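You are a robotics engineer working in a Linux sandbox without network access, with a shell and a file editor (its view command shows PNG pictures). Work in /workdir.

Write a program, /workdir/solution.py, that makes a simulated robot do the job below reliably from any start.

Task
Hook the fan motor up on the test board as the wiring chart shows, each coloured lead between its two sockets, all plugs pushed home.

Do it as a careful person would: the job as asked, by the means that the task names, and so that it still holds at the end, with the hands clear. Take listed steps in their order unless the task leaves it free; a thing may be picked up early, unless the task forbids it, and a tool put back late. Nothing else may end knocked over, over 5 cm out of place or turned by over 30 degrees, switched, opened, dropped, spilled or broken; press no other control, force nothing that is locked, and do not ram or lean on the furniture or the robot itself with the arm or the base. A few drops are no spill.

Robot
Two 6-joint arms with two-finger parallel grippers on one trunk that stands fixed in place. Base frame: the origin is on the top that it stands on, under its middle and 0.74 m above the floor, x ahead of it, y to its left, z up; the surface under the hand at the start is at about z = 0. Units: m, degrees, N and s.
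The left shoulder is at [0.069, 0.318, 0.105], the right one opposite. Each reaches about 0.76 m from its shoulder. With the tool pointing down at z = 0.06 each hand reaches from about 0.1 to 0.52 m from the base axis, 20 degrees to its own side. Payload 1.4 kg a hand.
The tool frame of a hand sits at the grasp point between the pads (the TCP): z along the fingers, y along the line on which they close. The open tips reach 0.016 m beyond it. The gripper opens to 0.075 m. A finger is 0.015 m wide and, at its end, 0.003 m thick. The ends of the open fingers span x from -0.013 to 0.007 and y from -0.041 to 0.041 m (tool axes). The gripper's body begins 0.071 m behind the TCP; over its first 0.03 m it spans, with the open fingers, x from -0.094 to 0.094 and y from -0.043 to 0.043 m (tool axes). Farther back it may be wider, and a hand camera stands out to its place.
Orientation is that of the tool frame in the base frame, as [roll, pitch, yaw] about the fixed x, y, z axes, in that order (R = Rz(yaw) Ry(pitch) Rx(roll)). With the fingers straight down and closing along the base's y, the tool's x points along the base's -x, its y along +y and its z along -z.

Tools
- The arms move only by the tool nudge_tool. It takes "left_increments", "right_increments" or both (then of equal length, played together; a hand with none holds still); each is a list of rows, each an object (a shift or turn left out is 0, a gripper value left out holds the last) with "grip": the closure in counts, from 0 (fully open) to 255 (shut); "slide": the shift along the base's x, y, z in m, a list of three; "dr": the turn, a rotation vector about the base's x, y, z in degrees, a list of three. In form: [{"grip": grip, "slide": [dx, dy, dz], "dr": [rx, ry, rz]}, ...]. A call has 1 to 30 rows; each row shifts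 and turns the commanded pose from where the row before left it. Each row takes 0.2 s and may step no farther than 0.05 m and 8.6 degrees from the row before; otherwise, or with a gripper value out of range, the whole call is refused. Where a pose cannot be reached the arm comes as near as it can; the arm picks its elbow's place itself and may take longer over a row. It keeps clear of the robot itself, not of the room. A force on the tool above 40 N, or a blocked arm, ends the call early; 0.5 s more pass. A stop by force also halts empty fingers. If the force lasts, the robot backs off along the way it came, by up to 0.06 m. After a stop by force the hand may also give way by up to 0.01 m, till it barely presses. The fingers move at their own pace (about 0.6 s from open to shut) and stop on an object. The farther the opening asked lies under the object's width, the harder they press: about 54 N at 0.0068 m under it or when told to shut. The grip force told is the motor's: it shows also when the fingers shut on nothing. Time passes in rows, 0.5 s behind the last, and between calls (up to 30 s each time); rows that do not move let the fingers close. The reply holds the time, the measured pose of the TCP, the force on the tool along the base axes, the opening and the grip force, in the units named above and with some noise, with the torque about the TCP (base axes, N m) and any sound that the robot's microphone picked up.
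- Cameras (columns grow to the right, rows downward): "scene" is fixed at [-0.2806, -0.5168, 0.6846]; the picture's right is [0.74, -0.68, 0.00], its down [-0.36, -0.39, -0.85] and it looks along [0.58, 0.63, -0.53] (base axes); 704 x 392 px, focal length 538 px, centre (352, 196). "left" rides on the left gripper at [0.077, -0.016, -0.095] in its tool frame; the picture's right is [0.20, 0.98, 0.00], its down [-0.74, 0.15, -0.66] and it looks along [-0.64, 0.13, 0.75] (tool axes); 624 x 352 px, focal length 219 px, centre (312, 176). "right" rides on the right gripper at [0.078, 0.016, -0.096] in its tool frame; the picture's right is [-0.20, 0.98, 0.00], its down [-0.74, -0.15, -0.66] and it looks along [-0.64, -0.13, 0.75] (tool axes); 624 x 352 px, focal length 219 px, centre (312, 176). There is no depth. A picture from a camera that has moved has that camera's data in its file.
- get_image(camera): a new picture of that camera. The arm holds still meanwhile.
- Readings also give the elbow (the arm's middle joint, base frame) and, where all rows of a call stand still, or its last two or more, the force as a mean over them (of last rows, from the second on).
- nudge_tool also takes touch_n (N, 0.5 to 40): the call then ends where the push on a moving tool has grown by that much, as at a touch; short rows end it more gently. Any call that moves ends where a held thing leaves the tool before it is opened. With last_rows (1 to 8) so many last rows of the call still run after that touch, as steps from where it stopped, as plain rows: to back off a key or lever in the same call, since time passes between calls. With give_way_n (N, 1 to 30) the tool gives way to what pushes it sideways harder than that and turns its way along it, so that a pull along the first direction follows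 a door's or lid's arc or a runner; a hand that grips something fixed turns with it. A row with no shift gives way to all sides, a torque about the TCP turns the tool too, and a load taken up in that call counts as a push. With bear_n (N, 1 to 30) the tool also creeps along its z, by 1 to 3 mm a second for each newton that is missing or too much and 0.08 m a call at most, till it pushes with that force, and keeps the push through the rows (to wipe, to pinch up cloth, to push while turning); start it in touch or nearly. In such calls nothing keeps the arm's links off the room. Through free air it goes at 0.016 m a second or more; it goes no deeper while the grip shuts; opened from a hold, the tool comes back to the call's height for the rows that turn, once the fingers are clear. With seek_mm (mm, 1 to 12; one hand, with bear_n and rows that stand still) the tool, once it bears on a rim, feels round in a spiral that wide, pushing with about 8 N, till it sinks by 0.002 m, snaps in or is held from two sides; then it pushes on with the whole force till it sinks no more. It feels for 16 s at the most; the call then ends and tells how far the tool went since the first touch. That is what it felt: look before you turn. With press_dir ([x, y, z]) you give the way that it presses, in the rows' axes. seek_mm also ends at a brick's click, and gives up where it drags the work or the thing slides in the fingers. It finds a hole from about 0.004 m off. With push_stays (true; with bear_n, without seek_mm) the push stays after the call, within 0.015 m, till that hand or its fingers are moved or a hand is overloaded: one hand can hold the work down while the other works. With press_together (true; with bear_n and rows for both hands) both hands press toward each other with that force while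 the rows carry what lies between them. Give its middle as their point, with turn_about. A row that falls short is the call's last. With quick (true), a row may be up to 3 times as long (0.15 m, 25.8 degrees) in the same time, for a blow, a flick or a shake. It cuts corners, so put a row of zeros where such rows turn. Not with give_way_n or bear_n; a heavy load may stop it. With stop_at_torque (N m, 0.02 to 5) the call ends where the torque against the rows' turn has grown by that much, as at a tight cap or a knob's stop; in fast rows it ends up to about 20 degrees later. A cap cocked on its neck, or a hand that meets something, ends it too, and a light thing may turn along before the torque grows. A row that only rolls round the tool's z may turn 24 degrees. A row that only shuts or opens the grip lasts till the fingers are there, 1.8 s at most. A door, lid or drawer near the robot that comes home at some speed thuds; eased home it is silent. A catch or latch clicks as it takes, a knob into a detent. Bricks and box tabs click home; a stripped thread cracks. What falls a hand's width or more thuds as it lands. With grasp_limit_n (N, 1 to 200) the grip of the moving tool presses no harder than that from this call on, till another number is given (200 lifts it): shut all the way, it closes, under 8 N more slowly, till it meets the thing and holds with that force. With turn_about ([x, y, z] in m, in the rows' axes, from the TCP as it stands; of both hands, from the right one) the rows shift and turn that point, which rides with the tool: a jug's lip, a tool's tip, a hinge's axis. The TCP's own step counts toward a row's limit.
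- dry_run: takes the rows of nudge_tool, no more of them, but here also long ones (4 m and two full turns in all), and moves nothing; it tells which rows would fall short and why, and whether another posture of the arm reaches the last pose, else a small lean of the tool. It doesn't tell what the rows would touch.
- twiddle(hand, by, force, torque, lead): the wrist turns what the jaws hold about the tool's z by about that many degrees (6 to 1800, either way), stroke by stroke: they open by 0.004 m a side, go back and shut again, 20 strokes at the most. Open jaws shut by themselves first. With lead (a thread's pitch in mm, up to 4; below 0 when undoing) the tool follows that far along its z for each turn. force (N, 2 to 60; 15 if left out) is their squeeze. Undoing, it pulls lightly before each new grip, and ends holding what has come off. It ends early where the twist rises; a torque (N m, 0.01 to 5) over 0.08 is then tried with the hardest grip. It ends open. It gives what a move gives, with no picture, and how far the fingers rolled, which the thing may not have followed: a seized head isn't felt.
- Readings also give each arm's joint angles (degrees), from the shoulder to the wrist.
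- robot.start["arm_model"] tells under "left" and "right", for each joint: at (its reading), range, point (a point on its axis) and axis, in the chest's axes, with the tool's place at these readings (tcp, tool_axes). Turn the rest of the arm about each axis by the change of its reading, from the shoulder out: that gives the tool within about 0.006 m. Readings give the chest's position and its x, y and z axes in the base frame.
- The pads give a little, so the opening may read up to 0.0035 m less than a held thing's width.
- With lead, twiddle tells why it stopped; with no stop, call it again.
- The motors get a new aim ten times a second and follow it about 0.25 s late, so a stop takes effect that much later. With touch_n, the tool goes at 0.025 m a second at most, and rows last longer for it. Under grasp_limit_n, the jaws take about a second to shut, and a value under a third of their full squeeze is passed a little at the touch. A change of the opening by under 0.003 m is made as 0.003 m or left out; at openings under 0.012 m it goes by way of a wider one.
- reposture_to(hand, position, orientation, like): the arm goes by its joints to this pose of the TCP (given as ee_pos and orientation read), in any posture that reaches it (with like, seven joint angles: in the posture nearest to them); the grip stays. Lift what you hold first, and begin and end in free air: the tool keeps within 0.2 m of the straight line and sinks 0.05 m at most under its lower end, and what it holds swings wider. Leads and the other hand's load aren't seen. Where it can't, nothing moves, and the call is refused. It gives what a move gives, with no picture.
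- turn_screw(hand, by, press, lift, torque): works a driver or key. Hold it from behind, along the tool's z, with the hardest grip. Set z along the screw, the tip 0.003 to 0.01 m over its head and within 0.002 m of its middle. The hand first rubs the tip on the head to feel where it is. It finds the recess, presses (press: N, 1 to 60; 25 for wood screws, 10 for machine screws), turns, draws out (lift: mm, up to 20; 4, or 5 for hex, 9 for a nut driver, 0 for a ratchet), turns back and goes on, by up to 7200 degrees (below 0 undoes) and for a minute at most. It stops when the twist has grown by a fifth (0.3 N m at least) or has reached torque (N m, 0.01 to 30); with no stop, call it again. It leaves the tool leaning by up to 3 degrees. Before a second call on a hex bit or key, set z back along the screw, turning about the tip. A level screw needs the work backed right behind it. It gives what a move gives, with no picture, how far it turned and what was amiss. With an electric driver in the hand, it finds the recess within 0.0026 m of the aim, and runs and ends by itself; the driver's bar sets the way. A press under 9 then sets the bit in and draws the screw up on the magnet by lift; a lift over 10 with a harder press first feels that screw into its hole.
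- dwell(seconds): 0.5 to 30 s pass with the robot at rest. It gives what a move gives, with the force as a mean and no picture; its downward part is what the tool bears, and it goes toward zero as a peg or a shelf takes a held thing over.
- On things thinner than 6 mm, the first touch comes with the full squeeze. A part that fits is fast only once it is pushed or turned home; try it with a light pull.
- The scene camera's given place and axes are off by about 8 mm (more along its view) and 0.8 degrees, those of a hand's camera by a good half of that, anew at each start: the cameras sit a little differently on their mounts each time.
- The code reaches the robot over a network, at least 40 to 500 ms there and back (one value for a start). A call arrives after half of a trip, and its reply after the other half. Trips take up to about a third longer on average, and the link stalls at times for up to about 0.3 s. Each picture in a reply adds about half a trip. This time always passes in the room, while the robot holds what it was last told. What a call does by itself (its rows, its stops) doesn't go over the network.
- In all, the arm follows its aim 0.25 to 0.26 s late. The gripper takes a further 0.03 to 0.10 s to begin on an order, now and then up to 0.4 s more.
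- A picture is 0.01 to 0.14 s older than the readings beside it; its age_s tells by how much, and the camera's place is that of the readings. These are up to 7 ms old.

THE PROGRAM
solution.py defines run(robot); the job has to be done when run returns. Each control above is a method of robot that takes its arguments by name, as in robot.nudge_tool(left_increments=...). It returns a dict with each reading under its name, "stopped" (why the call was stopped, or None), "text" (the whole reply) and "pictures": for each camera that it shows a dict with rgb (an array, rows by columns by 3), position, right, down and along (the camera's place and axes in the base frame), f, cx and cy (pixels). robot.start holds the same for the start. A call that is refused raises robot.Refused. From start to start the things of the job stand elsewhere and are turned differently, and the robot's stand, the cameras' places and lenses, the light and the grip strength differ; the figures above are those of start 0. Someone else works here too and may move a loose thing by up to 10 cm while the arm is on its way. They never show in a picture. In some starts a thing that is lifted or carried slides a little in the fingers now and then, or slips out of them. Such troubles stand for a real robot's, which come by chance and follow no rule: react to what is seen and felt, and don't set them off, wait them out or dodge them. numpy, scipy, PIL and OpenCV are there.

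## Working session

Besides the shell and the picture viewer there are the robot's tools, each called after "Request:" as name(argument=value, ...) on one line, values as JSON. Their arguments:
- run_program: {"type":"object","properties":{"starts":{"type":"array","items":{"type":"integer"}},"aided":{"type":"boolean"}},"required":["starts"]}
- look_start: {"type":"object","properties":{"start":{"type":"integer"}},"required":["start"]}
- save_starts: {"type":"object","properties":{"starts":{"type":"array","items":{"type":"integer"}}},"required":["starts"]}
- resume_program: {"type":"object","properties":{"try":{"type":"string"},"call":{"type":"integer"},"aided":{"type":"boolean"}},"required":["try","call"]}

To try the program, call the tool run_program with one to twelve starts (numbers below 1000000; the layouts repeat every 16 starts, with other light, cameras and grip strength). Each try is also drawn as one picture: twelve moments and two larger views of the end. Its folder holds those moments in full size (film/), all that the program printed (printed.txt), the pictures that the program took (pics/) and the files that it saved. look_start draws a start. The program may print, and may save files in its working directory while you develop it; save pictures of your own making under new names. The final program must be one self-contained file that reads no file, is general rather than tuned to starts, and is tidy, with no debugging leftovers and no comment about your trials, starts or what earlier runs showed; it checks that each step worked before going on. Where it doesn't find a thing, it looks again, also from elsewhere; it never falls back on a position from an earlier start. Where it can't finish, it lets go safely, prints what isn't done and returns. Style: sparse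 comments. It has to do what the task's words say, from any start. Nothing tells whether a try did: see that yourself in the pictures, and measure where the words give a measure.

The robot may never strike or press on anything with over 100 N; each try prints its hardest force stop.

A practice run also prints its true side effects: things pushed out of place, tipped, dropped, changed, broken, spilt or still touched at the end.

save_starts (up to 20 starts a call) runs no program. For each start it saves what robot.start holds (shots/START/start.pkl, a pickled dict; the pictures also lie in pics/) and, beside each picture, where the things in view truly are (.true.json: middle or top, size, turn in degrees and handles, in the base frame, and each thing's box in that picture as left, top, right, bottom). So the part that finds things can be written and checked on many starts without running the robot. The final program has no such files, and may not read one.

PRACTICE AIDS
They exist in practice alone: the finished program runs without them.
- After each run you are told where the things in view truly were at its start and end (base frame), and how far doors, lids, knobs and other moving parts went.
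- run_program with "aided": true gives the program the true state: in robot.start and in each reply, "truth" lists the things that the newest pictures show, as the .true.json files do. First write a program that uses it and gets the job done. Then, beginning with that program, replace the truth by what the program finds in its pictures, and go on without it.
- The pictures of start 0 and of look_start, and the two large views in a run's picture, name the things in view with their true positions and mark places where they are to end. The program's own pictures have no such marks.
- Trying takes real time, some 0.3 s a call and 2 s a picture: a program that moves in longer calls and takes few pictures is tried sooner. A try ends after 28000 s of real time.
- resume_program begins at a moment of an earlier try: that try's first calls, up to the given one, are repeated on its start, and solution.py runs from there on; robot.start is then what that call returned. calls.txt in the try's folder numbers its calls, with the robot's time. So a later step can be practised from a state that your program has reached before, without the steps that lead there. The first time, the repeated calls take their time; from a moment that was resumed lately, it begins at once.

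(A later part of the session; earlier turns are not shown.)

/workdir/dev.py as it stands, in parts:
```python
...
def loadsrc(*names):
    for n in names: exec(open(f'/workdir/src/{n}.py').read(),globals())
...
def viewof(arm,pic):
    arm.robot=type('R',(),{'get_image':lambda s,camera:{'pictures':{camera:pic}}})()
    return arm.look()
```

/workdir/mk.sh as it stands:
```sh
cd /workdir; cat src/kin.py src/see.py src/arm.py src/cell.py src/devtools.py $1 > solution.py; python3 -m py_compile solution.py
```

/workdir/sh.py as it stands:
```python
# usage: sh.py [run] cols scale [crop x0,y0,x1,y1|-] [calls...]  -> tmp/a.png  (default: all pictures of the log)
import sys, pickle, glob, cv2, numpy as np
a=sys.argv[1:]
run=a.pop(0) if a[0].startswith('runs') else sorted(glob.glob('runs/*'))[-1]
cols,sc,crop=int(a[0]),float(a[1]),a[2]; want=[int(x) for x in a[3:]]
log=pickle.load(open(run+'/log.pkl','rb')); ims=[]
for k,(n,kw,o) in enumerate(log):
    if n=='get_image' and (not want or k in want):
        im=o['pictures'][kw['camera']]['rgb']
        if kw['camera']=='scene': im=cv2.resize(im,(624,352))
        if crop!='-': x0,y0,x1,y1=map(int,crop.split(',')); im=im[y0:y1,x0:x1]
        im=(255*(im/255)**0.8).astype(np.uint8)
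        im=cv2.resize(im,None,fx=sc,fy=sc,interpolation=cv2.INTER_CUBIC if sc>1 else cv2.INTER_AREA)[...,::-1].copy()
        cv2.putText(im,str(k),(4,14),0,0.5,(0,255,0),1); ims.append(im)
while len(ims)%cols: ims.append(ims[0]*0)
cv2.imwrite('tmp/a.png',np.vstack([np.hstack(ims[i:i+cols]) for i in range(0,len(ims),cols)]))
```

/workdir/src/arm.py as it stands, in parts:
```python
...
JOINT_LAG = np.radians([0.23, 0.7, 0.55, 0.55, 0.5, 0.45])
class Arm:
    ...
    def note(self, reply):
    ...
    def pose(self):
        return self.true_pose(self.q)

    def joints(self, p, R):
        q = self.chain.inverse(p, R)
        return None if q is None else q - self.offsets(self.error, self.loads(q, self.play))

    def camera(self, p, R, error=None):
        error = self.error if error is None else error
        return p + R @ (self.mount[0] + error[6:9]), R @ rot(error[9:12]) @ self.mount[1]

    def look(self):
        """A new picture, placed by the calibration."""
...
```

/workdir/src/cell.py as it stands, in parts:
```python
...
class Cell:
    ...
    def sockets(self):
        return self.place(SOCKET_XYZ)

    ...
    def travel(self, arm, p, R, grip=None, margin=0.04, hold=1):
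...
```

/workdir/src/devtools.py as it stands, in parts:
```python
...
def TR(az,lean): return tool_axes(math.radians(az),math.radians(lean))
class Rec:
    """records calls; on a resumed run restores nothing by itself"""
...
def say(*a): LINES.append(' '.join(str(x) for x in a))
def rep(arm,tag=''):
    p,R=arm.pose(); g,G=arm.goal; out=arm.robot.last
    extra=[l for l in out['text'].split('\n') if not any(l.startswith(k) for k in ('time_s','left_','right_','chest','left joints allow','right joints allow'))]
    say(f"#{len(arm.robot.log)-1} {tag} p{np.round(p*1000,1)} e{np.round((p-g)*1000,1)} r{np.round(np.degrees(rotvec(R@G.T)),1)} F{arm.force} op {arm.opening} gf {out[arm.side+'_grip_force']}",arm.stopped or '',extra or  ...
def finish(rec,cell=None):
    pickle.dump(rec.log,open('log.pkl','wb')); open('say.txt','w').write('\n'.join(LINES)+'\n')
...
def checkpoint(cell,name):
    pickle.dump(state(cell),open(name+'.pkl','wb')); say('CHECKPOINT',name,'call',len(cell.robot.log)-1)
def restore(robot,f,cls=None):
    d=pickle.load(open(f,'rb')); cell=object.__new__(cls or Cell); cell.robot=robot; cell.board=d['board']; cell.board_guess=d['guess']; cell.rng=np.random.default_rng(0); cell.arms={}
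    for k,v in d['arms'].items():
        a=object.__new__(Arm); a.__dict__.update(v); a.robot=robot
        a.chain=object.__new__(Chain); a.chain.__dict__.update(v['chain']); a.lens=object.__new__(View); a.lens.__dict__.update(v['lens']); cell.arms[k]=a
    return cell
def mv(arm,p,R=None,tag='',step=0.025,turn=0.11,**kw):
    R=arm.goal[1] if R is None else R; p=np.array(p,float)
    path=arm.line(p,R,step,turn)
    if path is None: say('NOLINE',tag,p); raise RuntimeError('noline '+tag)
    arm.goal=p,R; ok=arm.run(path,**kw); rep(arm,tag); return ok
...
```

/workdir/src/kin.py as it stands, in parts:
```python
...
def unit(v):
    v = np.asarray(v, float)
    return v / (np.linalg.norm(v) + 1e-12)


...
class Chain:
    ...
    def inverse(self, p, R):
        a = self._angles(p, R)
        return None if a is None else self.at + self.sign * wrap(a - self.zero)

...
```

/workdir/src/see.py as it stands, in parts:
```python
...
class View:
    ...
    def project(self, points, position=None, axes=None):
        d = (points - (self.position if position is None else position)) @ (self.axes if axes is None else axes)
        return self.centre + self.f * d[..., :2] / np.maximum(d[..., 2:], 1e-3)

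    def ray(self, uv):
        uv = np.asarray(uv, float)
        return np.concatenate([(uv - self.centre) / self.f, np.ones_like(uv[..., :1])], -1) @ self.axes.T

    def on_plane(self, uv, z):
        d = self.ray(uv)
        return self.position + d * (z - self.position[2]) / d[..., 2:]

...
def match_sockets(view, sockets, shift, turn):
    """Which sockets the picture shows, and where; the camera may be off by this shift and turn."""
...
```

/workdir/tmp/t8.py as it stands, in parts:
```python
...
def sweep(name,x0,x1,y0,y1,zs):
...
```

View /workdir/tmp/a.png

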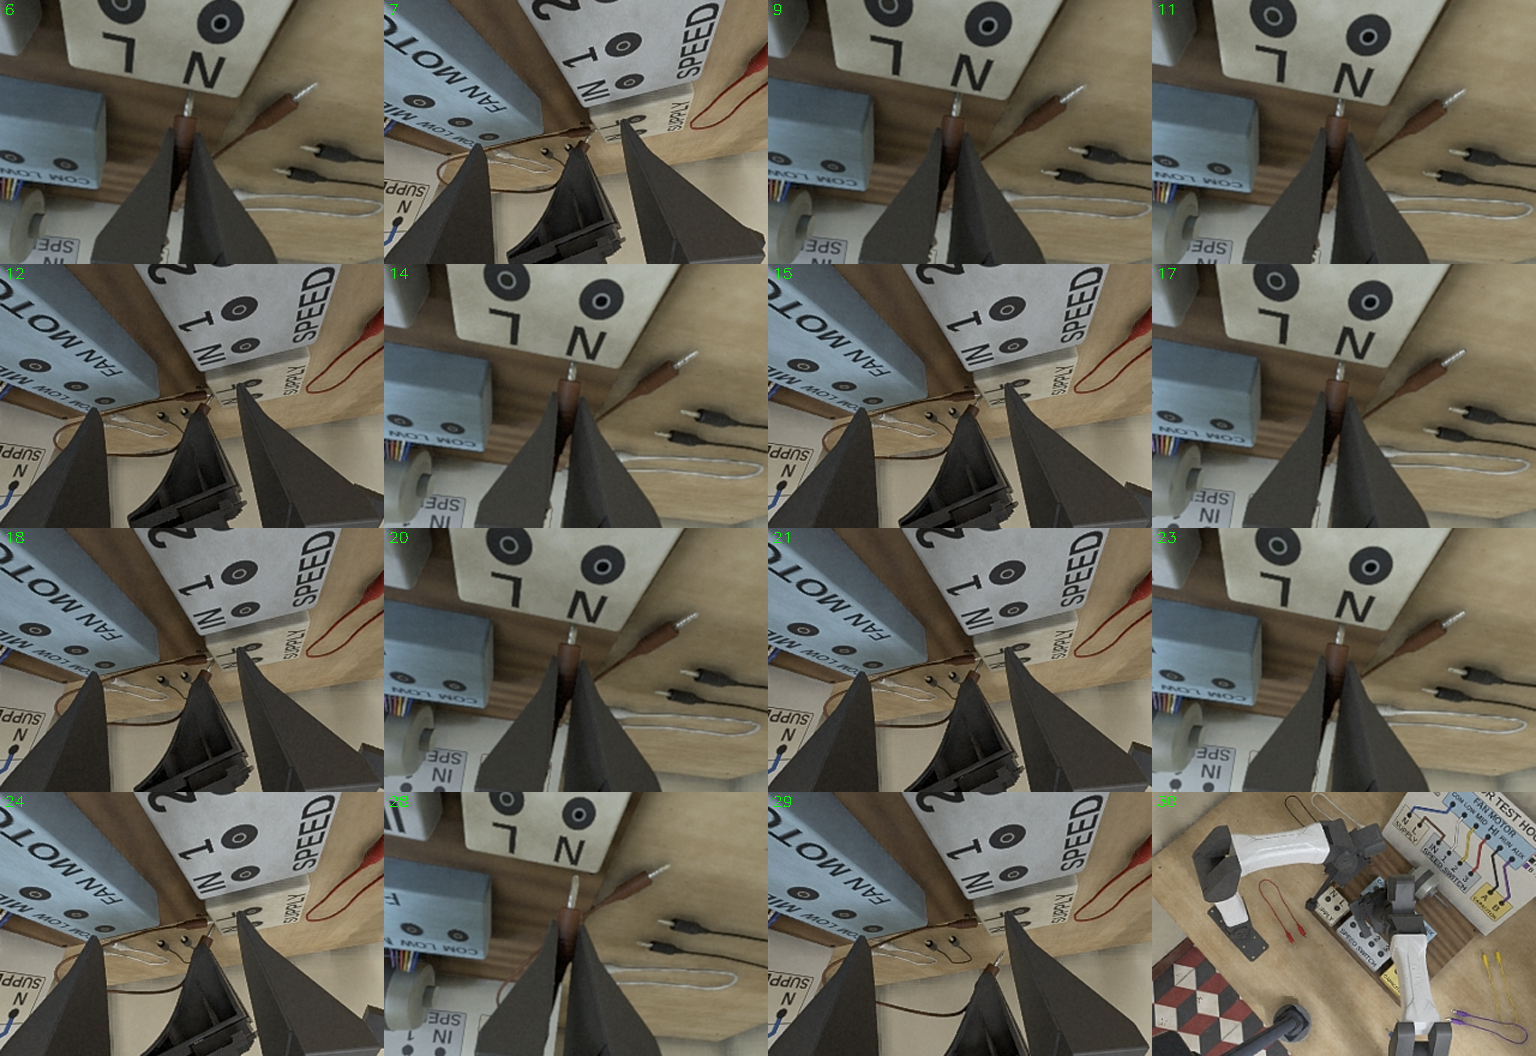

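```bash
cd /workdir
cat > exp/e8.py <<'E'
def run(robot):
    rec=Rec(robot)
    try:
        cell=restore(rec,'/workdir/runs/011_start8/c3.pkl'); a=cell.arms['left']; r=cell.arms['right']; B=cell.board
        G=np.array([-0.002,0,0.0107])
        R=TR(0,15); xw=B[0]+0.030; y=B[1]+0.155
        at=lambda x,z: np.array([xw+x,y,z])-R@G
        mv(a,at(0.034,0.09),R,tag='over')
        mv(a,at(0.032,0.050),tag='pre')
        a.run([],grip=0,hold=5,grasp_limit_n=3); rep(a,'soft'); a.look(); r.look()
        checkpoint(cell,'c4')
        for x in (0.014,0.004,-0.004,-0.012):
            mv(a,at(x,0.055),tag=f'push{x}',step=0.003); a.look(); r.look()
        a.run([],grip=0,hold=3,grasp_limit_n=200); rep(a,'hard')
        mv(a,at(0.02,0.06),tag='back')
        mv(a,at(0.02,0.1),tag='away'); a.look(); r.look()
        checkpoint(cell,'c5')
    finally:
        finish(rec)
E
sh mk.sh exp/e8.py
```

```text
(no output)
```

Request:
resume_program(try="011_start8", call=80)

```text
start 8: the program ran to its end; ended at 132 s after 22 calls; force stops 0; side effects: hook brown a is still touched; hook brown lead is still touched; picture: runs/012_start8/film.png
truly, at the start (base frame, m): brown patch lead middle [0.34, 0.397, 0.003]; brown banana plug middle [0.315, 0.284, 0.007], turned -8.0 degrees; brown banana plug middle [0.352, 0.282, 0.007], turned -176.0 degrees; blue patch lead middle [0.184, -0.321, 0.003]; blue banana plug middle [0.174, -0.206, 0.007], turned -178.0 degrees; blue banana plug middle [0.212, -0.209, 0.007], turned -6.0 degrees; white patch lead middle [0.502, 0.38, 0.003]; white banana plug middle [0.495, 0.265, 0.007], turned 1.0 degrees; white banana plug middle [0.533, 0.268, 0.007], turned -166.0 degrees; yellow patch lead middle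 [0.467, -0.339, 0.003]; yellow banana plug middle [0.509, -0.231, 0.007], turned 153.0 degrees; yellow banana plug middle [0.542, -0.25, 0.007], turned -32.0 degrees; red patch lead middle [0.192, 0.284, 0.003]; red banana plug middle [0.151, 0.176, 0.007], turned -12.0 degrees; red banana plug middle [0.188, 0.168, 0.007], turned 170.0 degrees; black patch lead middle [0.428, 0.429, 0.003]
truly, at the end (base frame, m): brown patch lead middle [0.42, 0.166, 0.086]; brown banana plug middle [0.348, 0.182, 0.087], turned -15.0 degrees; brown banana plug middle [0.356, 0.247, 0.008], turned 29.0 degrees; blue patch lead middle [0.184, -0.321, 0.003]; white patch lead middle [0.502, 0.38, 0.003]; white banana plug middle [0.495, 0.265, 0.007], turned 1.0 degrees; yellow patch lead middle [0.467, -0.339, 0.003]; yellow banana plug middle [0.509, -0.231, 0.007], turned 153.0 degrees; yellow banana plug middle [0.542, -0.25, 0.007], turned -32.0 degrees; red patch lead middle [0.192, 0.284, 0.003]; red banana plug middle [0.151, 0.176, 0.007], turned -12.0 degrees; red banana plug middle [0.188, 0.168, 0.007], turned 170.0 degrees; black patch lead middle [0.428, 0.429, 0.003]; black banana plug middle [0.401, 0.316, 0.007], turned -4.0 degrees; black banana plug middle [0.439, 0.314, 0.007], turned -176.0 degrees; purple patch lead middle [0.397, -0.387, 0.004]
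```

```bash
cd /workdir && cat $(ls -d runs/* | tail -1)/say.txt; python3 sh.py 4 1.6 230,80,430,220
```

```text
#1 over p[338.9 183.3 100.1] e[-6.   1.1  0.3] r[0.5 0.  0.3] F[-5.1  0.8 -1.5] op 0.0121 gf 59.2  
#2 pre p[342.7 182.9  65.6] e[-0.1  0.7  5.8] r[ 0.1 -0.9  0.3] F[-0.5 -0.4  2.2] op 0.0121 gf 60.4  
#3 soft p[342.5 182.7  65.8] e[-0.3  0.5  5.9] r[ 0.2 -0.9  0.4] F[-1.  -0.3  1.9] op 0.0125 gf 7.3  
CHECKPOINT c4 call 5
#6 push0.014 p[333.2 184.7  65.7] e[8.3 2.4 0.9] r[ 0.1 -1.2  0.4] F[ 6.1 -1.3  1. ] op 0.0125 gf 7.1  
#9 push0.004 p[327.8 181.7  67.2] e[13.  -0.5  2.4] r[-0.1 -2.5 -0. ] F[ 6.4 -1.   1.7] op 0.0125 gf 6.8  
#12 push-0.004 p[322.1 181.4  67.1] e[15.3 -0.9  2.3] r[-0.4 -2.9  0.4] F[ 5.6 -0.9  2. ] op 0.0126 gf 5.0  
#15 push-0.012 p[315.5 180.8  68.9] e[16.7 -1.5  4.1] r[-0.3 -3.4  0.2] F[ 6.3 -0.3  1.1] op 0.0126 gf 5.0  
#18 hard p[315.4 180.9  68.8] e[16.6 -1.4  4. ] r[-0.4 -3.5  0.2] F[ 6.5 -1.3  0.8] op 0.0117 gf 59.9  
#19 back p[328.7 181.2  70.9] e[-2.1 -1.   1. ] r[ 0.1 -0.6 -0.2] F[-6.8  2.3 -4.1] op 0.0117 gf 59.5  
#20 away p[328.3 183.  103.7] e[-2.6  0.7 -6.1] r[ 0.7  0.7 -0.1] F[ 0.3 -0.6 -3.6] op 0.0117 gf 60.4  
CHECKPOINT c5 call 22
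```

View /workdir/tmp/a.png

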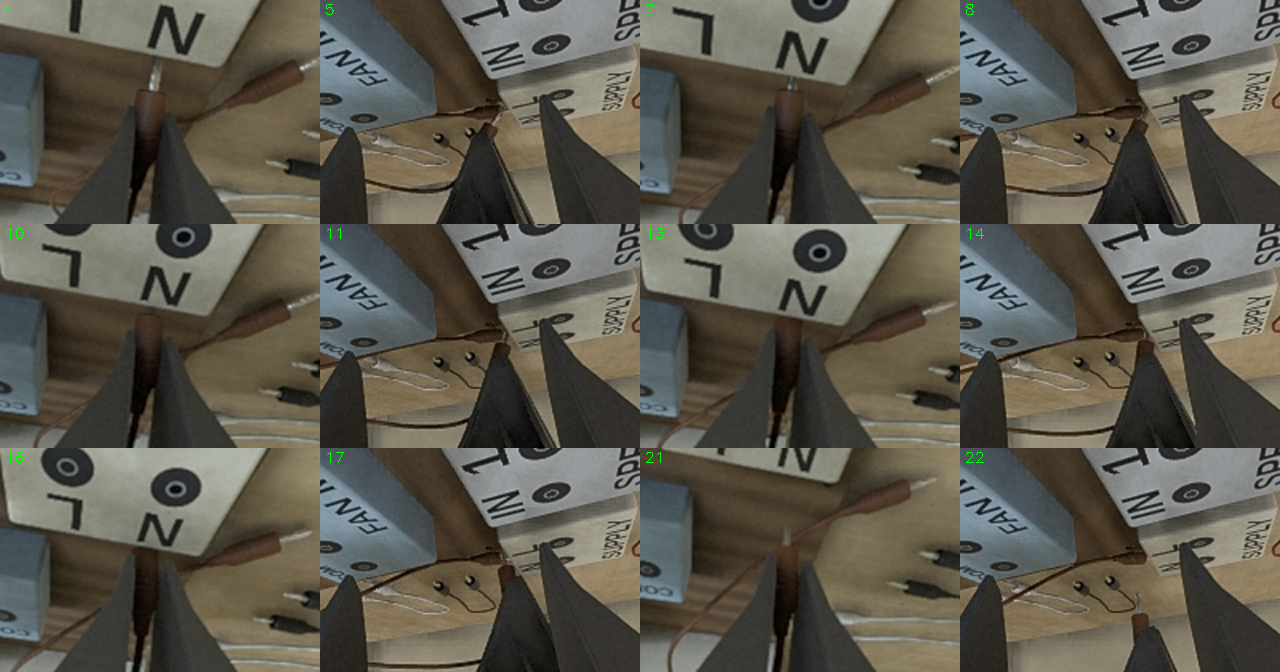

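```bash
cd /workdir && python3 sh.py 2 7 280,105,370,190 4 21 5 22
```

```text
(no output)
```

View /workdir/tmp/a.png

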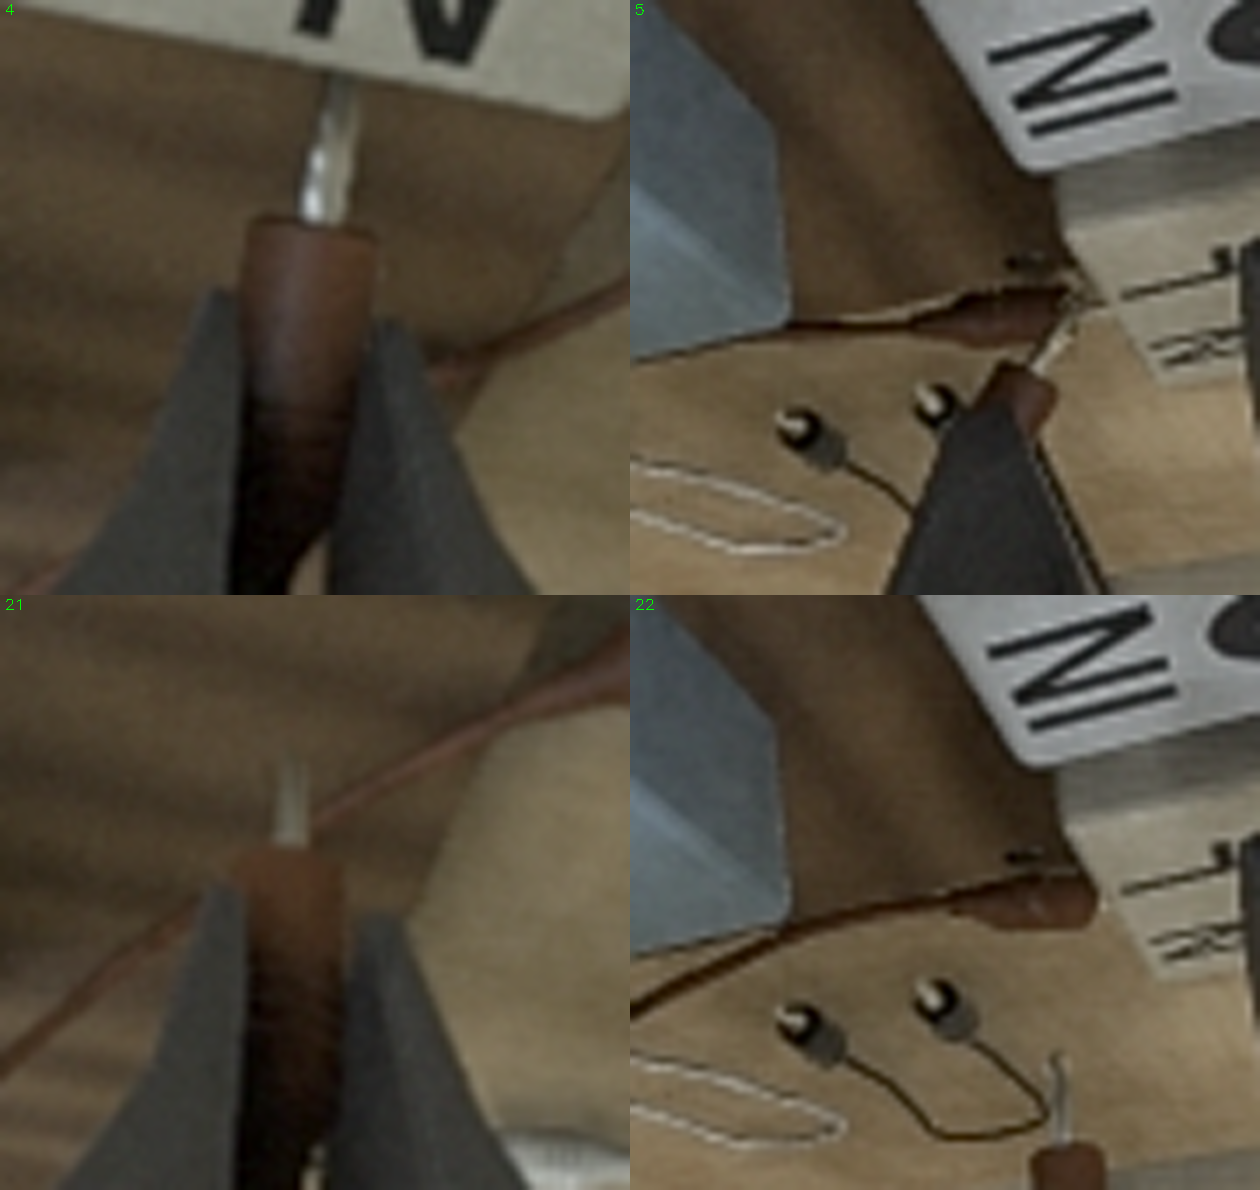

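```bash
cd /workdir && cat > tmp/t1.py <<'E'
exec(open('/workdir/dev.py').read()); loadsrc('see','arm','cell','devtools')
cell=restore(None,'runs/012_start8/c5.pkl'); a=cell.arms['left']; r=cell.arms['right']
log=pickle.load(open('runs/012_start8/log.pkl','rb'))
def V(k):
    c=log[k][1]['camera']; return viewof(cell.arms[c],log[k][2]['pictures'][c])
def onplane(v,uv,p,n):
    d=v.ray(uv); return v.position+d*((p-v.position)@n)/(d@n)
for kl,kr,ul,urs in ((21,22,[(321.7,127.9),(321.3,141.3)],[(341.1,170.3),(342.1,184.6)]),(4,5,[(329,113),(325,137.3)],[(344.5,146.5),(337,159.5)])):
    L,Rv=V(kl),V(kr); p,R=L.tool
    X=[R.T@(onplane(Rv,u,p,R[:,1])-p) for u in urs]
    print('right cam: tip',X[0]*1000,'front',X[1]*1000,'phi',np.degrees(math.atan2(*(X[0]-X[1])[[0,2]])))
    print(' proj in left',L.project(p+np.array(X)@R.T),ul)
    for u in ul: print('  left on y=0',R.T@(onplane(L,u,p,R[:,1])-p)*1000)
    # triangulate
    d1,d2=unit(L.ray(ul[0])),unit(Rv.ray(urs[0])); t=np.linalg.lstsq(np.c_[d1,-d2],Rv.position-L.position,rcond=None)[0]
    print('  tri',R.T@(L.position+t[0]*d1-p)*1000,R.T@(Rv.position+t[1]*d2-p)*1000)
print(a.camera(np.zeros(3),np.eye(3)))
E
python3 tmp/t1.py
```

```text
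right cam: tip [ 6.3426 -0.     43.2375] front [ 0.7504 -0.     26.5518] phi 18.528468885930277
 proj in left [[323.2396 125.4785]
 [322.3236 144.2058]] [(321.7, 127.9), (321.3, 141.3)]
  left on y=0 [ 2.0471  0.     47.3063]
  left on y=0 [-1.3182 -0.     33.5493]
  tri [ 4.7996 -0.8414 42.064 ] [ 6.4422 -0.9427 42.9427]
right cam: tip [26.8027 -0.     27.6077] front [11.8495 -0.     17.0169] phi 54.69133541840766
 proj in left [[331.9831 108.4331]
 [326.9839 137.8213]] [(329, 113), (325, 137.3)]
  left on y=0 [20.8701  0.     33.6073]
  left on y=0 [ 7.9893 -0.     23.9314]
  tri [24.3439 -1.395  25.709 ] [26.877  -1.7682 26.889 ]
(array([ 0.0809, -0.0241, -0.1029]), array([[ 0.202 , -0.739 , -0.6427],
       [ 0.9794,  0.1511,  0.134 ],
       [-0.0019, -0.6566,  0.7543]]))
```

```bash
cd /workdir
cat >> src/devtools.py <<'E'
def fine(arm,p,R=None,n=3,tag='',tol=0.0004,**kw):
    """joint-wise friction compensated approach"""
    R=arm.goal[1] if R is None else R; p=np.array(p,float); want=arm.joints(p,R); bias=np.zeros(6)
    for i in range(n):
        e=want-arm.q; s=np.sign(e)*(abs(e)>0.0006); cmd0=arm.chain.inverse(*arm.aim)
        cmd=np.where(s!=0,want+bias+s*JOINT_LAG,cmd0); q0=arm.q
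        arm.run(arm.sweep(cmd0,cmd),hold=1,**kw); arm.goal=p,R
        moved=abs(arm.q-q0)>0.0006
        bias=np.where(moved,cmd-arm.q-np.sign(arm.q-q0)*JOINT_LAG,bias+(want-arm.q)*(s!=0))
        rep(arm,tag); say('   e',np.round(np.degrees(e),2),'->',np.round(np.degrees(want-arm.q),2),'d',np.round(np.degrees(cmd-arm.q),2))
        if np.linalg.norm(arm.pose()[0]-p)<tol: break
E
cat > exp/e9.py <<'E'
def run(robot):
    rec=Rec(robot)
    try:
        cell=restore(rec,'/workdir/runs/012_start8/c5.pkl'); a=cell.arms['left']; r=cell.arms['right']; B=cell.board
        T=np.array([0.0055,-0.001,0.043]); R=TR(0,18); S=cell.sockets()[1]
        assert cell.travel(r,np.array([0.30,0.05,0.075]),TR(85,42),margin=0.01,grip=0.075); rep(r,'observer')
        at=lambda z: S+[0,0,z]-R@T
        mv(a,at(0.02),R,tag='over')
        fine(a,at(0.006),tag='hover',n=4); v=a.look(); r.look()
        i,uv=match_sockets(v,cell.sockets(),0.003,0.012); say('miss',i,np.round((v.on_plane(uv,S[2])-cell.sockets()[i])*1000,1).tolist())
        checkpoint(cell,'c6')
        fine(a,at(0.0),tag='touch',n=1); a.look(); r.look()
        for k in range(9):
            out=rec.nudge_tool(left_increments=[{'slide':[0,0,-0.0025]}]*2+[{}]*3); a.note(out); a.aim=(a.aim[0]-[0,0,0.005],a.aim[1]); rep(a,f'down{k}')
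            p,RR=a.pose(); say('   tip',np.round((p+RR@T-S)*1000,1))
            if k%2==0: a.look(); r.look()
        checkpoint(cell,'c7')
    finally:
        finish(rec)
E
sh mk.sh exp/e9.py
```

```text
(no output)
```

Request:
resume_program(try="012_start8", call=102)

```text
start 8: the program ran to its end; ended at 160 s after 30 calls; force stops 0; side effects: hook brown a is still touched; hook brown lead is still touched; picture: runs/013_start8/film.png
truly, at the start (base frame, m): brown patch lead middle [0.34, 0.397, 0.003]; brown banana plug middle [0.315, 0.284, 0.007], turned -8.0 degrees; brown banana plug middle [0.352, 0.282, 0.007], turned -176.0 degrees; blue patch lead middle [0.184, -0.321, 0.003]; blue banana plug middle [0.174, -0.206, 0.007], turned -178.0 degrees; blue banana plug middle [0.212, -0.209, 0.007], turned -6.0 degrees; white patch lead middle [0.502, 0.38, 0.003]; white banana plug middle [0.495, 0.265, 0.007], turned 1.0 degrees; white banana plug middle [0.533, 0.268, 0.007], turned -166.0 degrees; yellow patch lead middle [0.467, -0.339, 0.003]; yellow banana plug middle [0.509, -0.231, 0.007], turned 153.0 degrees; yellow banana plug middle [0.542, -0.25, 0.007], turned -32.0 degrees; red patch lead middle [0.192, 0.284, 0.003]; red banana plug middle [0.151, 0.176, 0.007], turned -12.0 degrees; red banana plug middle [0.188, 0.168, 0.007], turned 170.0 degrees; black patch lead middle [0.428, 0.429, 0.003]
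truly, at the end (base frame, m): brown patch lead middle [0.376, 0.136, 0.073]; brown banana plug middle [0.297, 0.144, 0.057], turned -15.0 degrees; brown banana plug middle [0.354, 0.247, 0.008], turned 9.0 degrees; blue banana plug middle [0.174, -0.206, 0.007], turned -178.0 degrees; white patch lead middle [0.502, 0.38, 0.003]; white banana plug middle [0.495, 0.265, 0.007], turned 1.0 degrees; white banana plug middle [0.533, 0.268, 0.007], turned -166.0 degrees; yellow patch lead middle [0.467, -0.339, 0.003]; yellow banana plug middle [0.509, -0.231, 0.007], turned 153.0 degrees; yellow banana plug middle [0.542, -0.25, 0.007], turned -32.0 degrees; red patch lead middle [0.192, 0.284, 0.003]; red banana plug middle [0.151, 0.176, 0.007], turned -12.0 degrees; red banana plug middle [0.188, 0.168, 0.007], turned 170.0 degrees; black patch lead middle [0.428, 0.429, 0.003]; black banana plug middle [0.401, 0.316, 0.007], turned -4.0 degrees; black banana plug middle [0.439, 0.314, 0.007], turned -176.0 degrees
```

```bash
cd /workdir && cat $(ls -d runs/* | tail -1)/say.txt; python3 sh.py 4 2.4 250,80,400,190
```

```text
#1 observer p[304.3  46.2  68.8] e[ 4.3 -3.8 -6.2] r[-1.3  0.6 -1.2] F[3.  3.5 0.7] op 0.075 gf 0.1  
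#2 over p[277.7 148.2 109.3] e[0.7 1.9 0.2] r[0.  0.7 0.2] F[ 5.  -3.8  2.5] op 0.0117 gf 60.3  
#3 hover p[275.  146.4  95.6] e[-2.   0.1  0.5] r[ 0.1 -0.2  0. ] F[ 3.  -1.9  1.8] op 0.0117 gf 60.4  
   e [ 0.67 -0.1   3.39 -3.78  0.49  0.41] -> [-0.37  0.42 -0.25 -0.19 -0.28 -0.35] d [-0.14 -0.28  0.3  -0.74  0.22  0.1 ]
#4 hover p[274.8 145.1  93.6] e[-2.2 -1.1 -1.5] r[ 0.1  0.5 -0.7] F[-3.9  1.2 -2.2] op 0.0117 gf 59.8  
   e [-0.37  0.42 -0.25 -0.19 -0.28 -0.35] -> [ 0.09 -0.15 -0.17 -0.04  0.31  0.27] d [-0.51  0.97 -0.98 -0.78 -0.47 -0.52]
#5 hover p[277.2 144.3  96. ] e[ 0.2 -1.9  0.9] r[-0.1 -0.6 -0.3] F[ 1.  -0.6 -1.9] op 0.0117 gf 60.0  
   e [ 0.09 -0.15 -0.17 -0.04  0.31  0.27] -> [-0.13  0.19 -0.02  0.28 -0.33 -0.11] d [-0.18 -0.25 -0.99 -0.5   0.19  0.27]
#6 hover p[275.4 145.7  95.6] e[-1.6 -0.6  0.5] r[-0.1  0.6 -0.4] F[-3.5  1.3 -1.1] op 0.0117 gf 59.9  
   e [-0.13  0.19 -0.02  0.28 -0.33 -0.11] -> [ 0.4  -0.1   0.23 -0.46  0.53  0.28] d [-0.24  1.06 -0.74  0.15 -0.27 -0.35]
miss [5 1 2 0 9] [[-0.9, -0.7, 0.0], [-0.1, 0.0, 0.0], [-0.2, -0.1, 0.0], [0.2, 0.1, 0.0], [-2.5, -0.3, 0.0]]
CHECKPOINT c6 call 8
#9 touch p[276.4 146.6  88.4] e[-0.6  0.3 -0.7] r[ 0.3  0.1 -0. ] F[ 1.7 -1.9  3.4] op 0.0117 gf 59.7  
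   e [ 0.05  0.1   1.42 -1.81  0.62  0.35] -> [-0.31 -0.08 -0.08 -0.08 -0.21 -0.06] d [-0.08  0.62  0.47 -0.63  0.29  0.39]
#12 down0 p[276.2 146.   87.6] e[-0.8 -0.3 -1.5] r[ 0.2  0.2 -0.1] F[ 0.8 -2.   9.1] op 0.0117 gf 59.6  
   tip [-0.9 -0.1 -1.6]
#15 down1 p[275.6 146.1  81.2] e[-1.4 -0.1 -8. ] r[-0.   0.  -0.1] F[1.3 0.2 4. ] op 0.0117 gf 60.0  
   tip [-1.5 -0.1 -8. ]
#16 down2 p[275.7 146.4  78. ] e[ -1.4   0.2 -11.1] r[ 0.  -0.1 -0. ] F[-0.4  0.8  5.3] op 0.0117 gf 60.4  
   tip [ -1.3   0.2 -11.1]
#19 down3 p[275.7 145.9  76.2] e[ -1.4  -0.4 -12.9] r[-0.1 -0.1 -0.1] F[ 1.  -0.2  7.8] op 0.0117 gf 59.8  
   tip [ -1.3  -0.5 -12.9]
#20 down4 p[275.6 146.7  75.2] e[ -1.4   0.4 -13.9] r[-0.1 -0.2  0. ] F[ 0.8 -0.5 12.7] op 0.0117 gf 60.2  
   tip [ -1.3   0.3 -13.9]
#23 down5 p[275.6 146.   71.4] e[ -1.4  -0.3 -17.8] r[-0.2 -0.4 -0. ] F[ 0.9 -0.7 13.3] op 0.0117 gf 60.2  ['heard: snap']
   tip [ -1.1  -0.4 -17.7]
#24 down6 p[275.7 146.2  71. ] e[ -1.3  -0.1 -18.1] r[-0.2 -0.5 -0. ] F[-1.5 -0.4 17.3] op 0.0117 gf 60.7  
   tip [ -0.9  -0.3 -18. ]
#27 down7 p[275.8 146.4  70.5] e[ -1.2   0.1 -18.7] r[-0.4 -0.8 -0. ] F[-1.1  0.8 19.7] op 0.0117 gf 60.0  
   tip [ -0.6  -0.2 -18.5]
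#28 down8 p[276.2 146.1  69.8] e[ -0.8  -0.2 -19.3] r[-0.6 -1.2  0. ] F[-3.1  1.7 22.7] op 0.0117 gf 60.1  
   tip [  0.1  -0.6 -19.2]
CHECKPOINT c7 call 30
```

View /workdir/tmp/a.png

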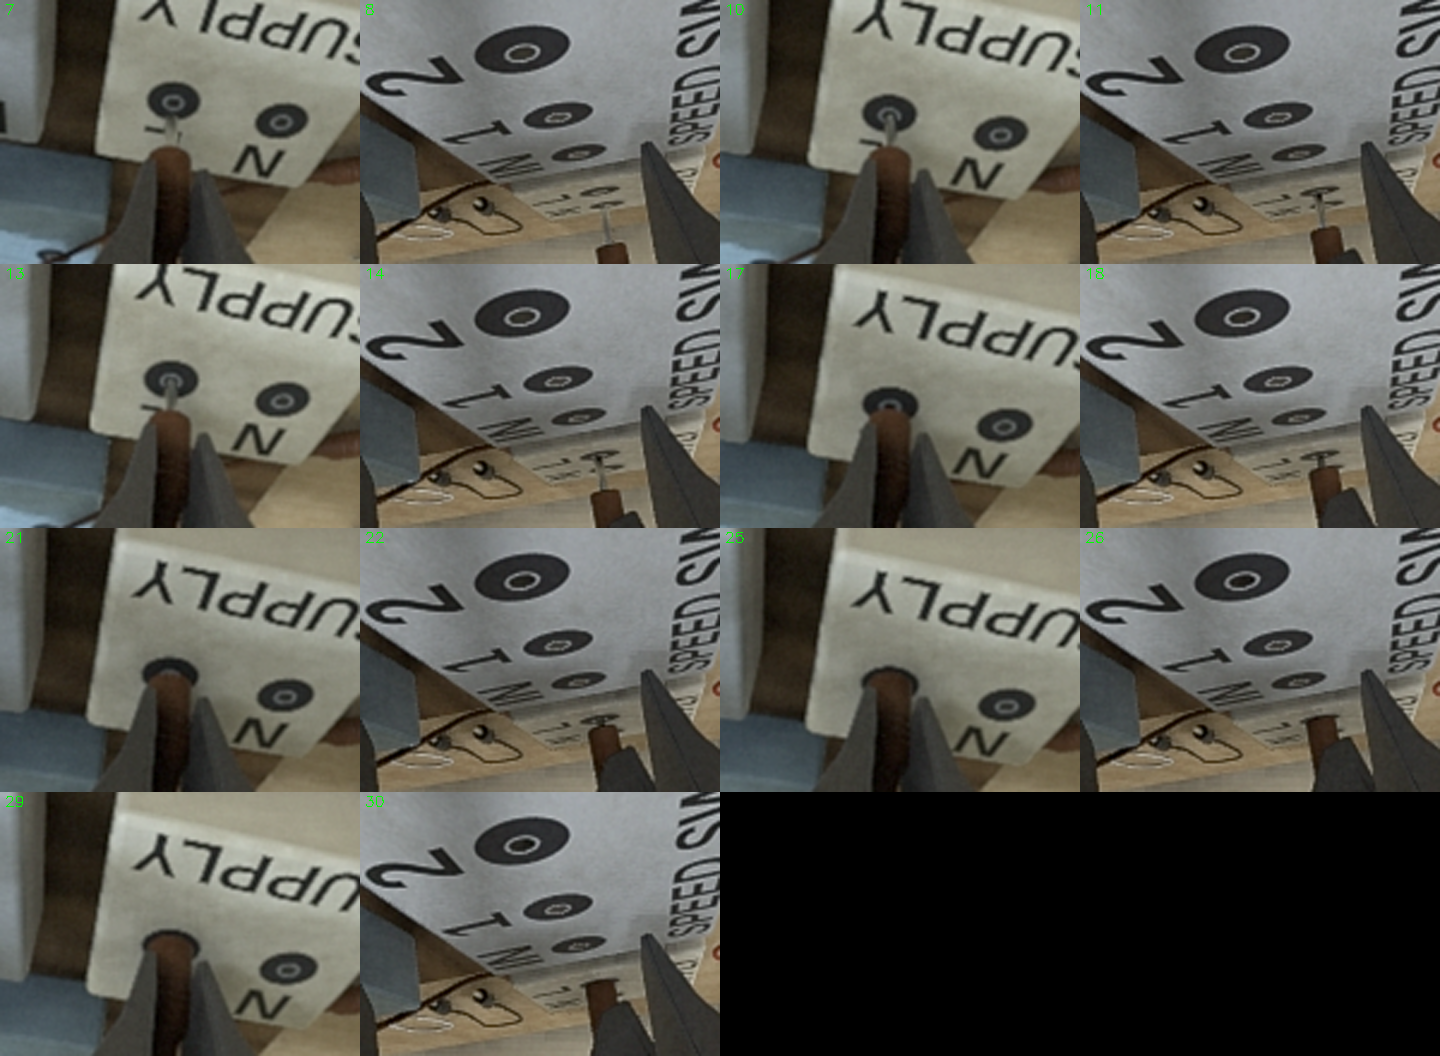

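```bash
cd /workdir
cat > exp/e10.py <<'E'
JOINT_LAG=JOINT_LAG*0.62
def run(robot):
    rec=Rec(robot)
    try:
        cell=restore(rec,'/workdir/runs/013_start8/c6.pkl'); a=cell.arms['left']; r=cell.arms['right']; B=cell.board
        T=np.array([0.0065,-0.001,0.0425]); S=cell.sockets()[1]
        def tip(tag):
            p,RR=a.pose(); say('   TIP',tag,np.round((p+RR@T-S)*1000,1),a.force,[l for l in rec.last['text'].split('\n') if 'heard' in l])
        for dx,dy,lean in [(0,1.7,18),(0,2.7,18),(0,3.7,18),(2,0,18),(3,0,18),(-2.5,0,18),(0,0,26),(0,0,10),(0,0,33),(0,0,3)]:
            R=TR(0,lean); say('CASE',dx,dy,lean)
            at=lambda z: S+[dx/1000,dy/1000,z]-R@T
            mv(a,at(0.012),R,tag='over')
            fine(a,at(0.003),tag='hover',n=3,tol=0.0005); tip('hover')
            for k in range(2):
                out=rec.nudge_tool(left_increments=[{'slide':[0,0,-0.0025]}]*4+[{}]*1); a.note(out); a.aim=(a.aim[0]-[0,0,0.01],a.aim[1]); tip(k)
            a.look()
            out=rec.nudge_tool(left_increments=[{'slide':[0,0,0.005]}]*7); a.note(out); a.aim=(a.aim[0]+[0,0,0.035],a.aim[1]); tip('out'); a.goal=a.pose()
    finally:
        finish(rec)
E
sh mk.sh exp/e10.py
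```

```text
(no output)
```

Request:
resume_program(try="013_start8", call=110)

```text
start 8: the program ran to its end; ended at 241 s after 80 calls; force stops 0; side effects: hook brown a is still touched; hook brown lead is still touched; picture: runs/014_start8/film.png
truly, at the start (base frame, m): brown patch lead middle [0.34, 0.397, 0.003]; brown banana plug middle [0.315, 0.284, 0.007], turned -8.0 degrees; brown banana plug middle [0.352, 0.282, 0.007], turned -176.0 degrees; blue patch lead middle [0.184, -0.321, 0.003]; blue banana plug middle [0.174, -0.206, 0.007], turned -178.0 degrees; blue banana plug middle [0.212, -0.209, 0.007], turned -6.0 degrees; white patch lead middle [0.502, 0.38, 0.003]; white banana plug middle [0.495, 0.265, 0.007], turned 1.0 degrees; white banana plug middle [0.533, 0.268, 0.007], turned -166.0 degrees; yellow patch lead middle [0.467, -0.339, 0.003]; yellow banana plug middle [0.509, -0.231, 0.007], turned 153.0 degrees; yellow banana plug middle [0.542, -0.25, 0.007], turned -32.0 degrees; red patch lead middle [0.192, 0.284, 0.003]; red banana plug middle [0.151, 0.176, 0.007], turned -12.0 degrees; red banana plug middle [0.188, 0.168, 0.007], turned 170.0 degrees; black patch lead middle [0.428, 0.429, 0.003]
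truly, at the end (base frame, m): brown patch lead middle [0.381, 0.135, 0.075]; brown banana plug middle [0.305, 0.145, 0.087], turned -16.0 degrees; brown banana plug middle [0.356, 0.247, 0.009], turned -6.0 degrees; blue banana plug middle [0.174, -0.206, 0.007], turned -178.0 degrees; white patch lead middle [0.502, 0.38, 0.003]; white banana plug middle [0.533, 0.268, 0.007], turned -166.0 degrees; yellow patch lead middle [0.467, -0.339, 0.003]; yellow banana plug middle [0.509, -0.231, 0.007], turned 153.0 degrees; yellow banana plug middle [0.542, -0.25, 0.007], turned -32.0 degrees; red patch lead middle [0.192, 0.284, 0.003]; red banana plug middle [0.151, 0.176, 0.007], turned -12.0 degrees; red banana plug middle [0.188, 0.168, 0.007], turned 170.0 degrees; black patch lead middle [0.428, 0.429, 0.003]; black banana plug middle [0.401, 0.316, 0.007], turned -4.0 degrees; black banana plug middle [0.439, 0.314, 0.007], turned -176.0 degrees; purple patch lead middle [0.397, -0.387, 0.004]
```

```bash
cd /workdir && grep -E "CASE|TIP" $(ls -d runs/* | tail -1)/say.txt;  grep -E "hover p" $(ls -d runs/* | tail -1)/say.txt | cut -d'r' -f2 | sed 's/.*e\[/[/' | tr '\n' ' '; python3 sh.py 5 3 275,100,370,170
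```

```text
CASE 0 1.7 18
   TIP hover [-0.4  2.4  2.5] [-0.2 -0.6  1.2] []
   TIP 0 [ 0.4  1.6 -0.1] [ 1.6 -1.7  8.3] []
   TIP 1 [ 0.3  1.4 -0.9] [-1.7 -1.  15.3] []
   TIP out [-1.8  3.1 12.7] [-2.1  1.8 -2.9] []
CASE 0 2.7 18
   TIP hover [-0.3  3.3  2.7] [-1.   0.8 -2.1] []
   TIP 0 [2.6 1.2 0.5] [ 0.6 -1.   2.1] []
   TIP 1 [ 2.8  1.2 -0.4] [ 1.5 -2.2 12.7] []
   TIP out [ 1.2  2.5 17.1] [-1.7  0.1 -3. ] []
CASE 0 3.7 18
   TIP hover [0.6 3.9 3.4] [ 0.6 -2.1  2. ] []
   TIP 0 [ 0.4  3.6 -0.1] [ 1.2 -0.4  6.1] []
   TIP 1 [ 0.3  3.4 -0.7] [-0.7 -0.1 11.7] []
   TIP out [ 0.5  4.1 17.2] [-4.8  1.9 -4.6] []
CASE 2 0 18
   TIP hover [ 2.8 -0.3  2.1] [ 2.2 -0.1 -0.8] []
   TIP 0 [ 7.2 -3.9  0.2] [ 2.6 -1.3  3.7] []
   TIP 1 [ 7.1 -3.7 -0.6] [ 0.5 -1.4 10.2] []
   TIP out [ 6.3 -2.7 18.5] [-2.7  2.3 -4.7] []
CASE 3 0 18
   TIP hover [ 1.8  0.2 -0.2] [-1.5  3.  -0.7] []
   TIP 0 [ 1.7  0.2 -0.6] [ 0.1 -1.4  9.2] []
   TIP 1 [ 1.7  0.4 -1.2] [-0.6 -0.3 17.5] []
   TIP out [ 2.9 -0.7 11.4] [-2.5  3.9 -1.5] []
CASE -2.5 0 18
   TIP hover [-3.8 -0.9  2.6] [-2.2  2.7 -1.4] []
   TIP 0 [-1.9 -2.4 -0.8] [-0.1  1.   5. ] []
   TIP 1 [-1.9 -2.3 -1.3] [-1.5 -0.1 12.8] []
   TIP out [-2.9 -2.1 16.9] [-3.4  3.  -3. ] []
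CASE 0 0 26
   TIP hover [-2.9 -1.3  0.7] [-2.   3.1 -2.9] []
   TIP 0 [-1.3 -2.8 -0.8] [-0.2  0.9  3.9] []
   TIP 1 [-1.  -2.5 -1.3] [-1.2 -0.7 13.5] []
   TIP out [-2.8 -0.9 13.5] [-2.7  2.9 -3.9] []
CASE 0 0 10
   TIP hover [ 0.4 -0.3  2.4] [-0.9  0.1 -1.9] []
   TIP 0 [ 5.3 -2.7  0.7] [ 4.9 -4.6  5.4] []
   TIP 1 [ 5.1 -2.8 -0.2] [ 2.8 -2.1 10.7] []
   TIP out [ 3.8 -1.6 17.9] [-2.3  1.  -3.3] []
CASE 0 0 33
   TIP hover [ 0.2  1.7 -1.2] [-2.9  2.2 -0.5] []
   TIP 0 [ 0.1  1.7 -1.6] [-1.4  0.4  7.9] []
   TIP 1 [ 0.3  1.6 -2.2] [-5.4  1.6 12.9] []
   TIP out [ 0.3  0.7 13.3] [-1.5  2.9 -2.8] []
CASE 0 0 3
   TIP hover [-1.1  1.2  2.7] [-3.3  1.2 -0.3] []
   TIP 0 [0.4 0.6 0.3] [ 0.5 -1.7  6.6] []
   TIP 1 [ 0.2  0.3 -0.2] [ 3.8 -1.4 13.2] []
   TIP out [-1.3  1.3 15.3] [-3.2  1.5 -2.3] []
[-0.6  0.6 -0.1]  [-0.4  0.4 -0. ]  [-0.4  0.6 -0.5]  [-1.7  0.9  0.8]  [-1.2  0.9 -1.7]  [-0.2  0.6 -0.3]  [-1.1  0.5  0.2]  [-0.6  0.3 -0.4]  [0.5 0.3 0.4]  [-1.5  1.2  2.6]  [-1.1  0.6 -3. ]  [ 0.8 -0.4 -0.9]  [-1.2 -1.6  1.2]  [-0.7  0.1  0.1]  [-0.8 -0.1 -3.1]  [-1.7  0.8  0.8]  [-1.3 -0.8 -0.4]  [-1.3 -0.9 -0.4]  [-1.1 -0.2  1.6]  [-1.  -0.2 -1.2]  [-2.7 -1.2 -2.2]  [-0.7  0.2  0.7]  [-1.8  1.3 -1.8]  [ 0.5 -0.3 -0.6]  [-1.9  1.6  1. ]  [-0.3 -0.1 -1.1]  [ 0.4  1.1 -4.1]  [-1.3  0.5  2.2]  [-0.6  0.4 -0.2]  [-1.   1.  -0.3]  
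```

View /workdir/tmp/a.png

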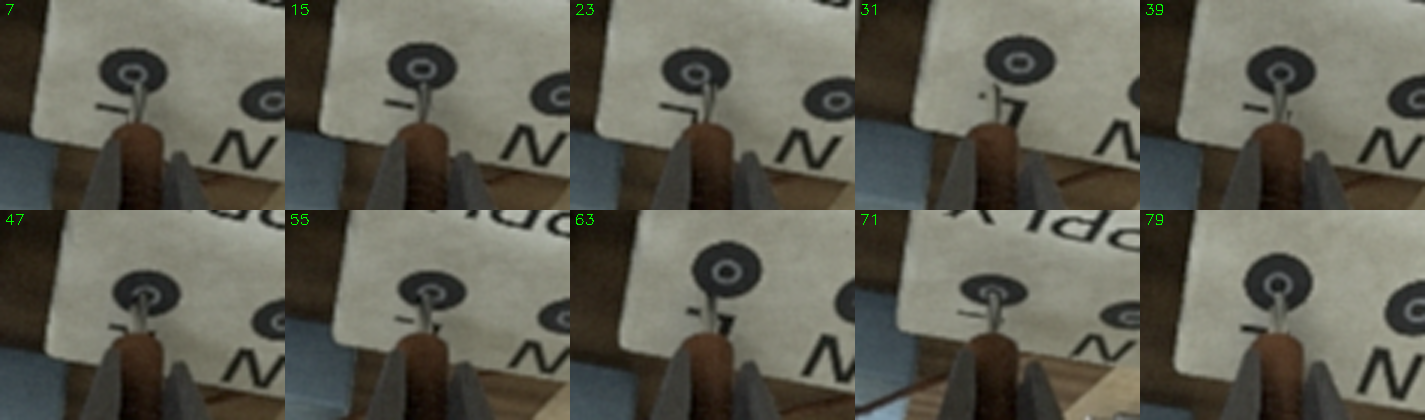

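```bash
cd /workdir
cat > exp/e11.py <<'E'
JOINT_LAG=JOINT_LAG*0.62
def run(robot):
    rec=Rec(robot)
    try:
        cell=restore(rec,'/workdir/runs/013_start8/c6.pkl'); a=cell.arms['left']; r=cell.arms['right']; B=cell.board
        T=np.array([0.0065,-0.001,0.0425]); S=cell.sockets()[1]
        def tip(tag):
            p,RR=a.pose(); say('   TIP',tag,rec.last['time_s'],np.round((p+RR@T-S)*1000,1),a.force,[l for l in rec.last['text'].split('\n') if not l.startswith(('time_s','left','right','chest'))],rec.last['stopped'])
        for dx,dy,lean,seek in [(0,1.5,18,3),(0,3,18,4),(2,0,18,3),(-2.5,0,18,4),(0,-2,18,6),(1,1,18,2),(0,0,26,3),(0,0,10,3)]:
            R=TR(0,lean); say('CASE',dx,dy,lean,seek)
            at=lambda z: S+[dx/1000,dy/1000,z]-R@T
            mv(a,at(0.03),R,tag='over')
            mv(a,at(0.008),R,tag='down',step=0.005); tip('high')
            e=at(0)-a.pose()[0]; e[2]=0
            mv(a,at(-0.003)+e,R,tag='down',step=0.003); tip('touch')
            out=rec.nudge_tool(left_increments=[{}]*3,bear_n=9,seek_mm=seek,press_dir=[0,0,-1]); a.note(out); tip('seek')
            a.look()
            a.aim=a.read
            out=rec.nudge_tool(left_increments=[{'slide':[0,0,0.005]}]*8); a.note(out); a.aim=(a.aim[0]+[0,0,0.04],a.aim[1]); tip('out'); a.goal=a.pose()
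    finally:
        finish(rec)
E
sh mk.sh exp/e11.py
```

```text
(no output)
```

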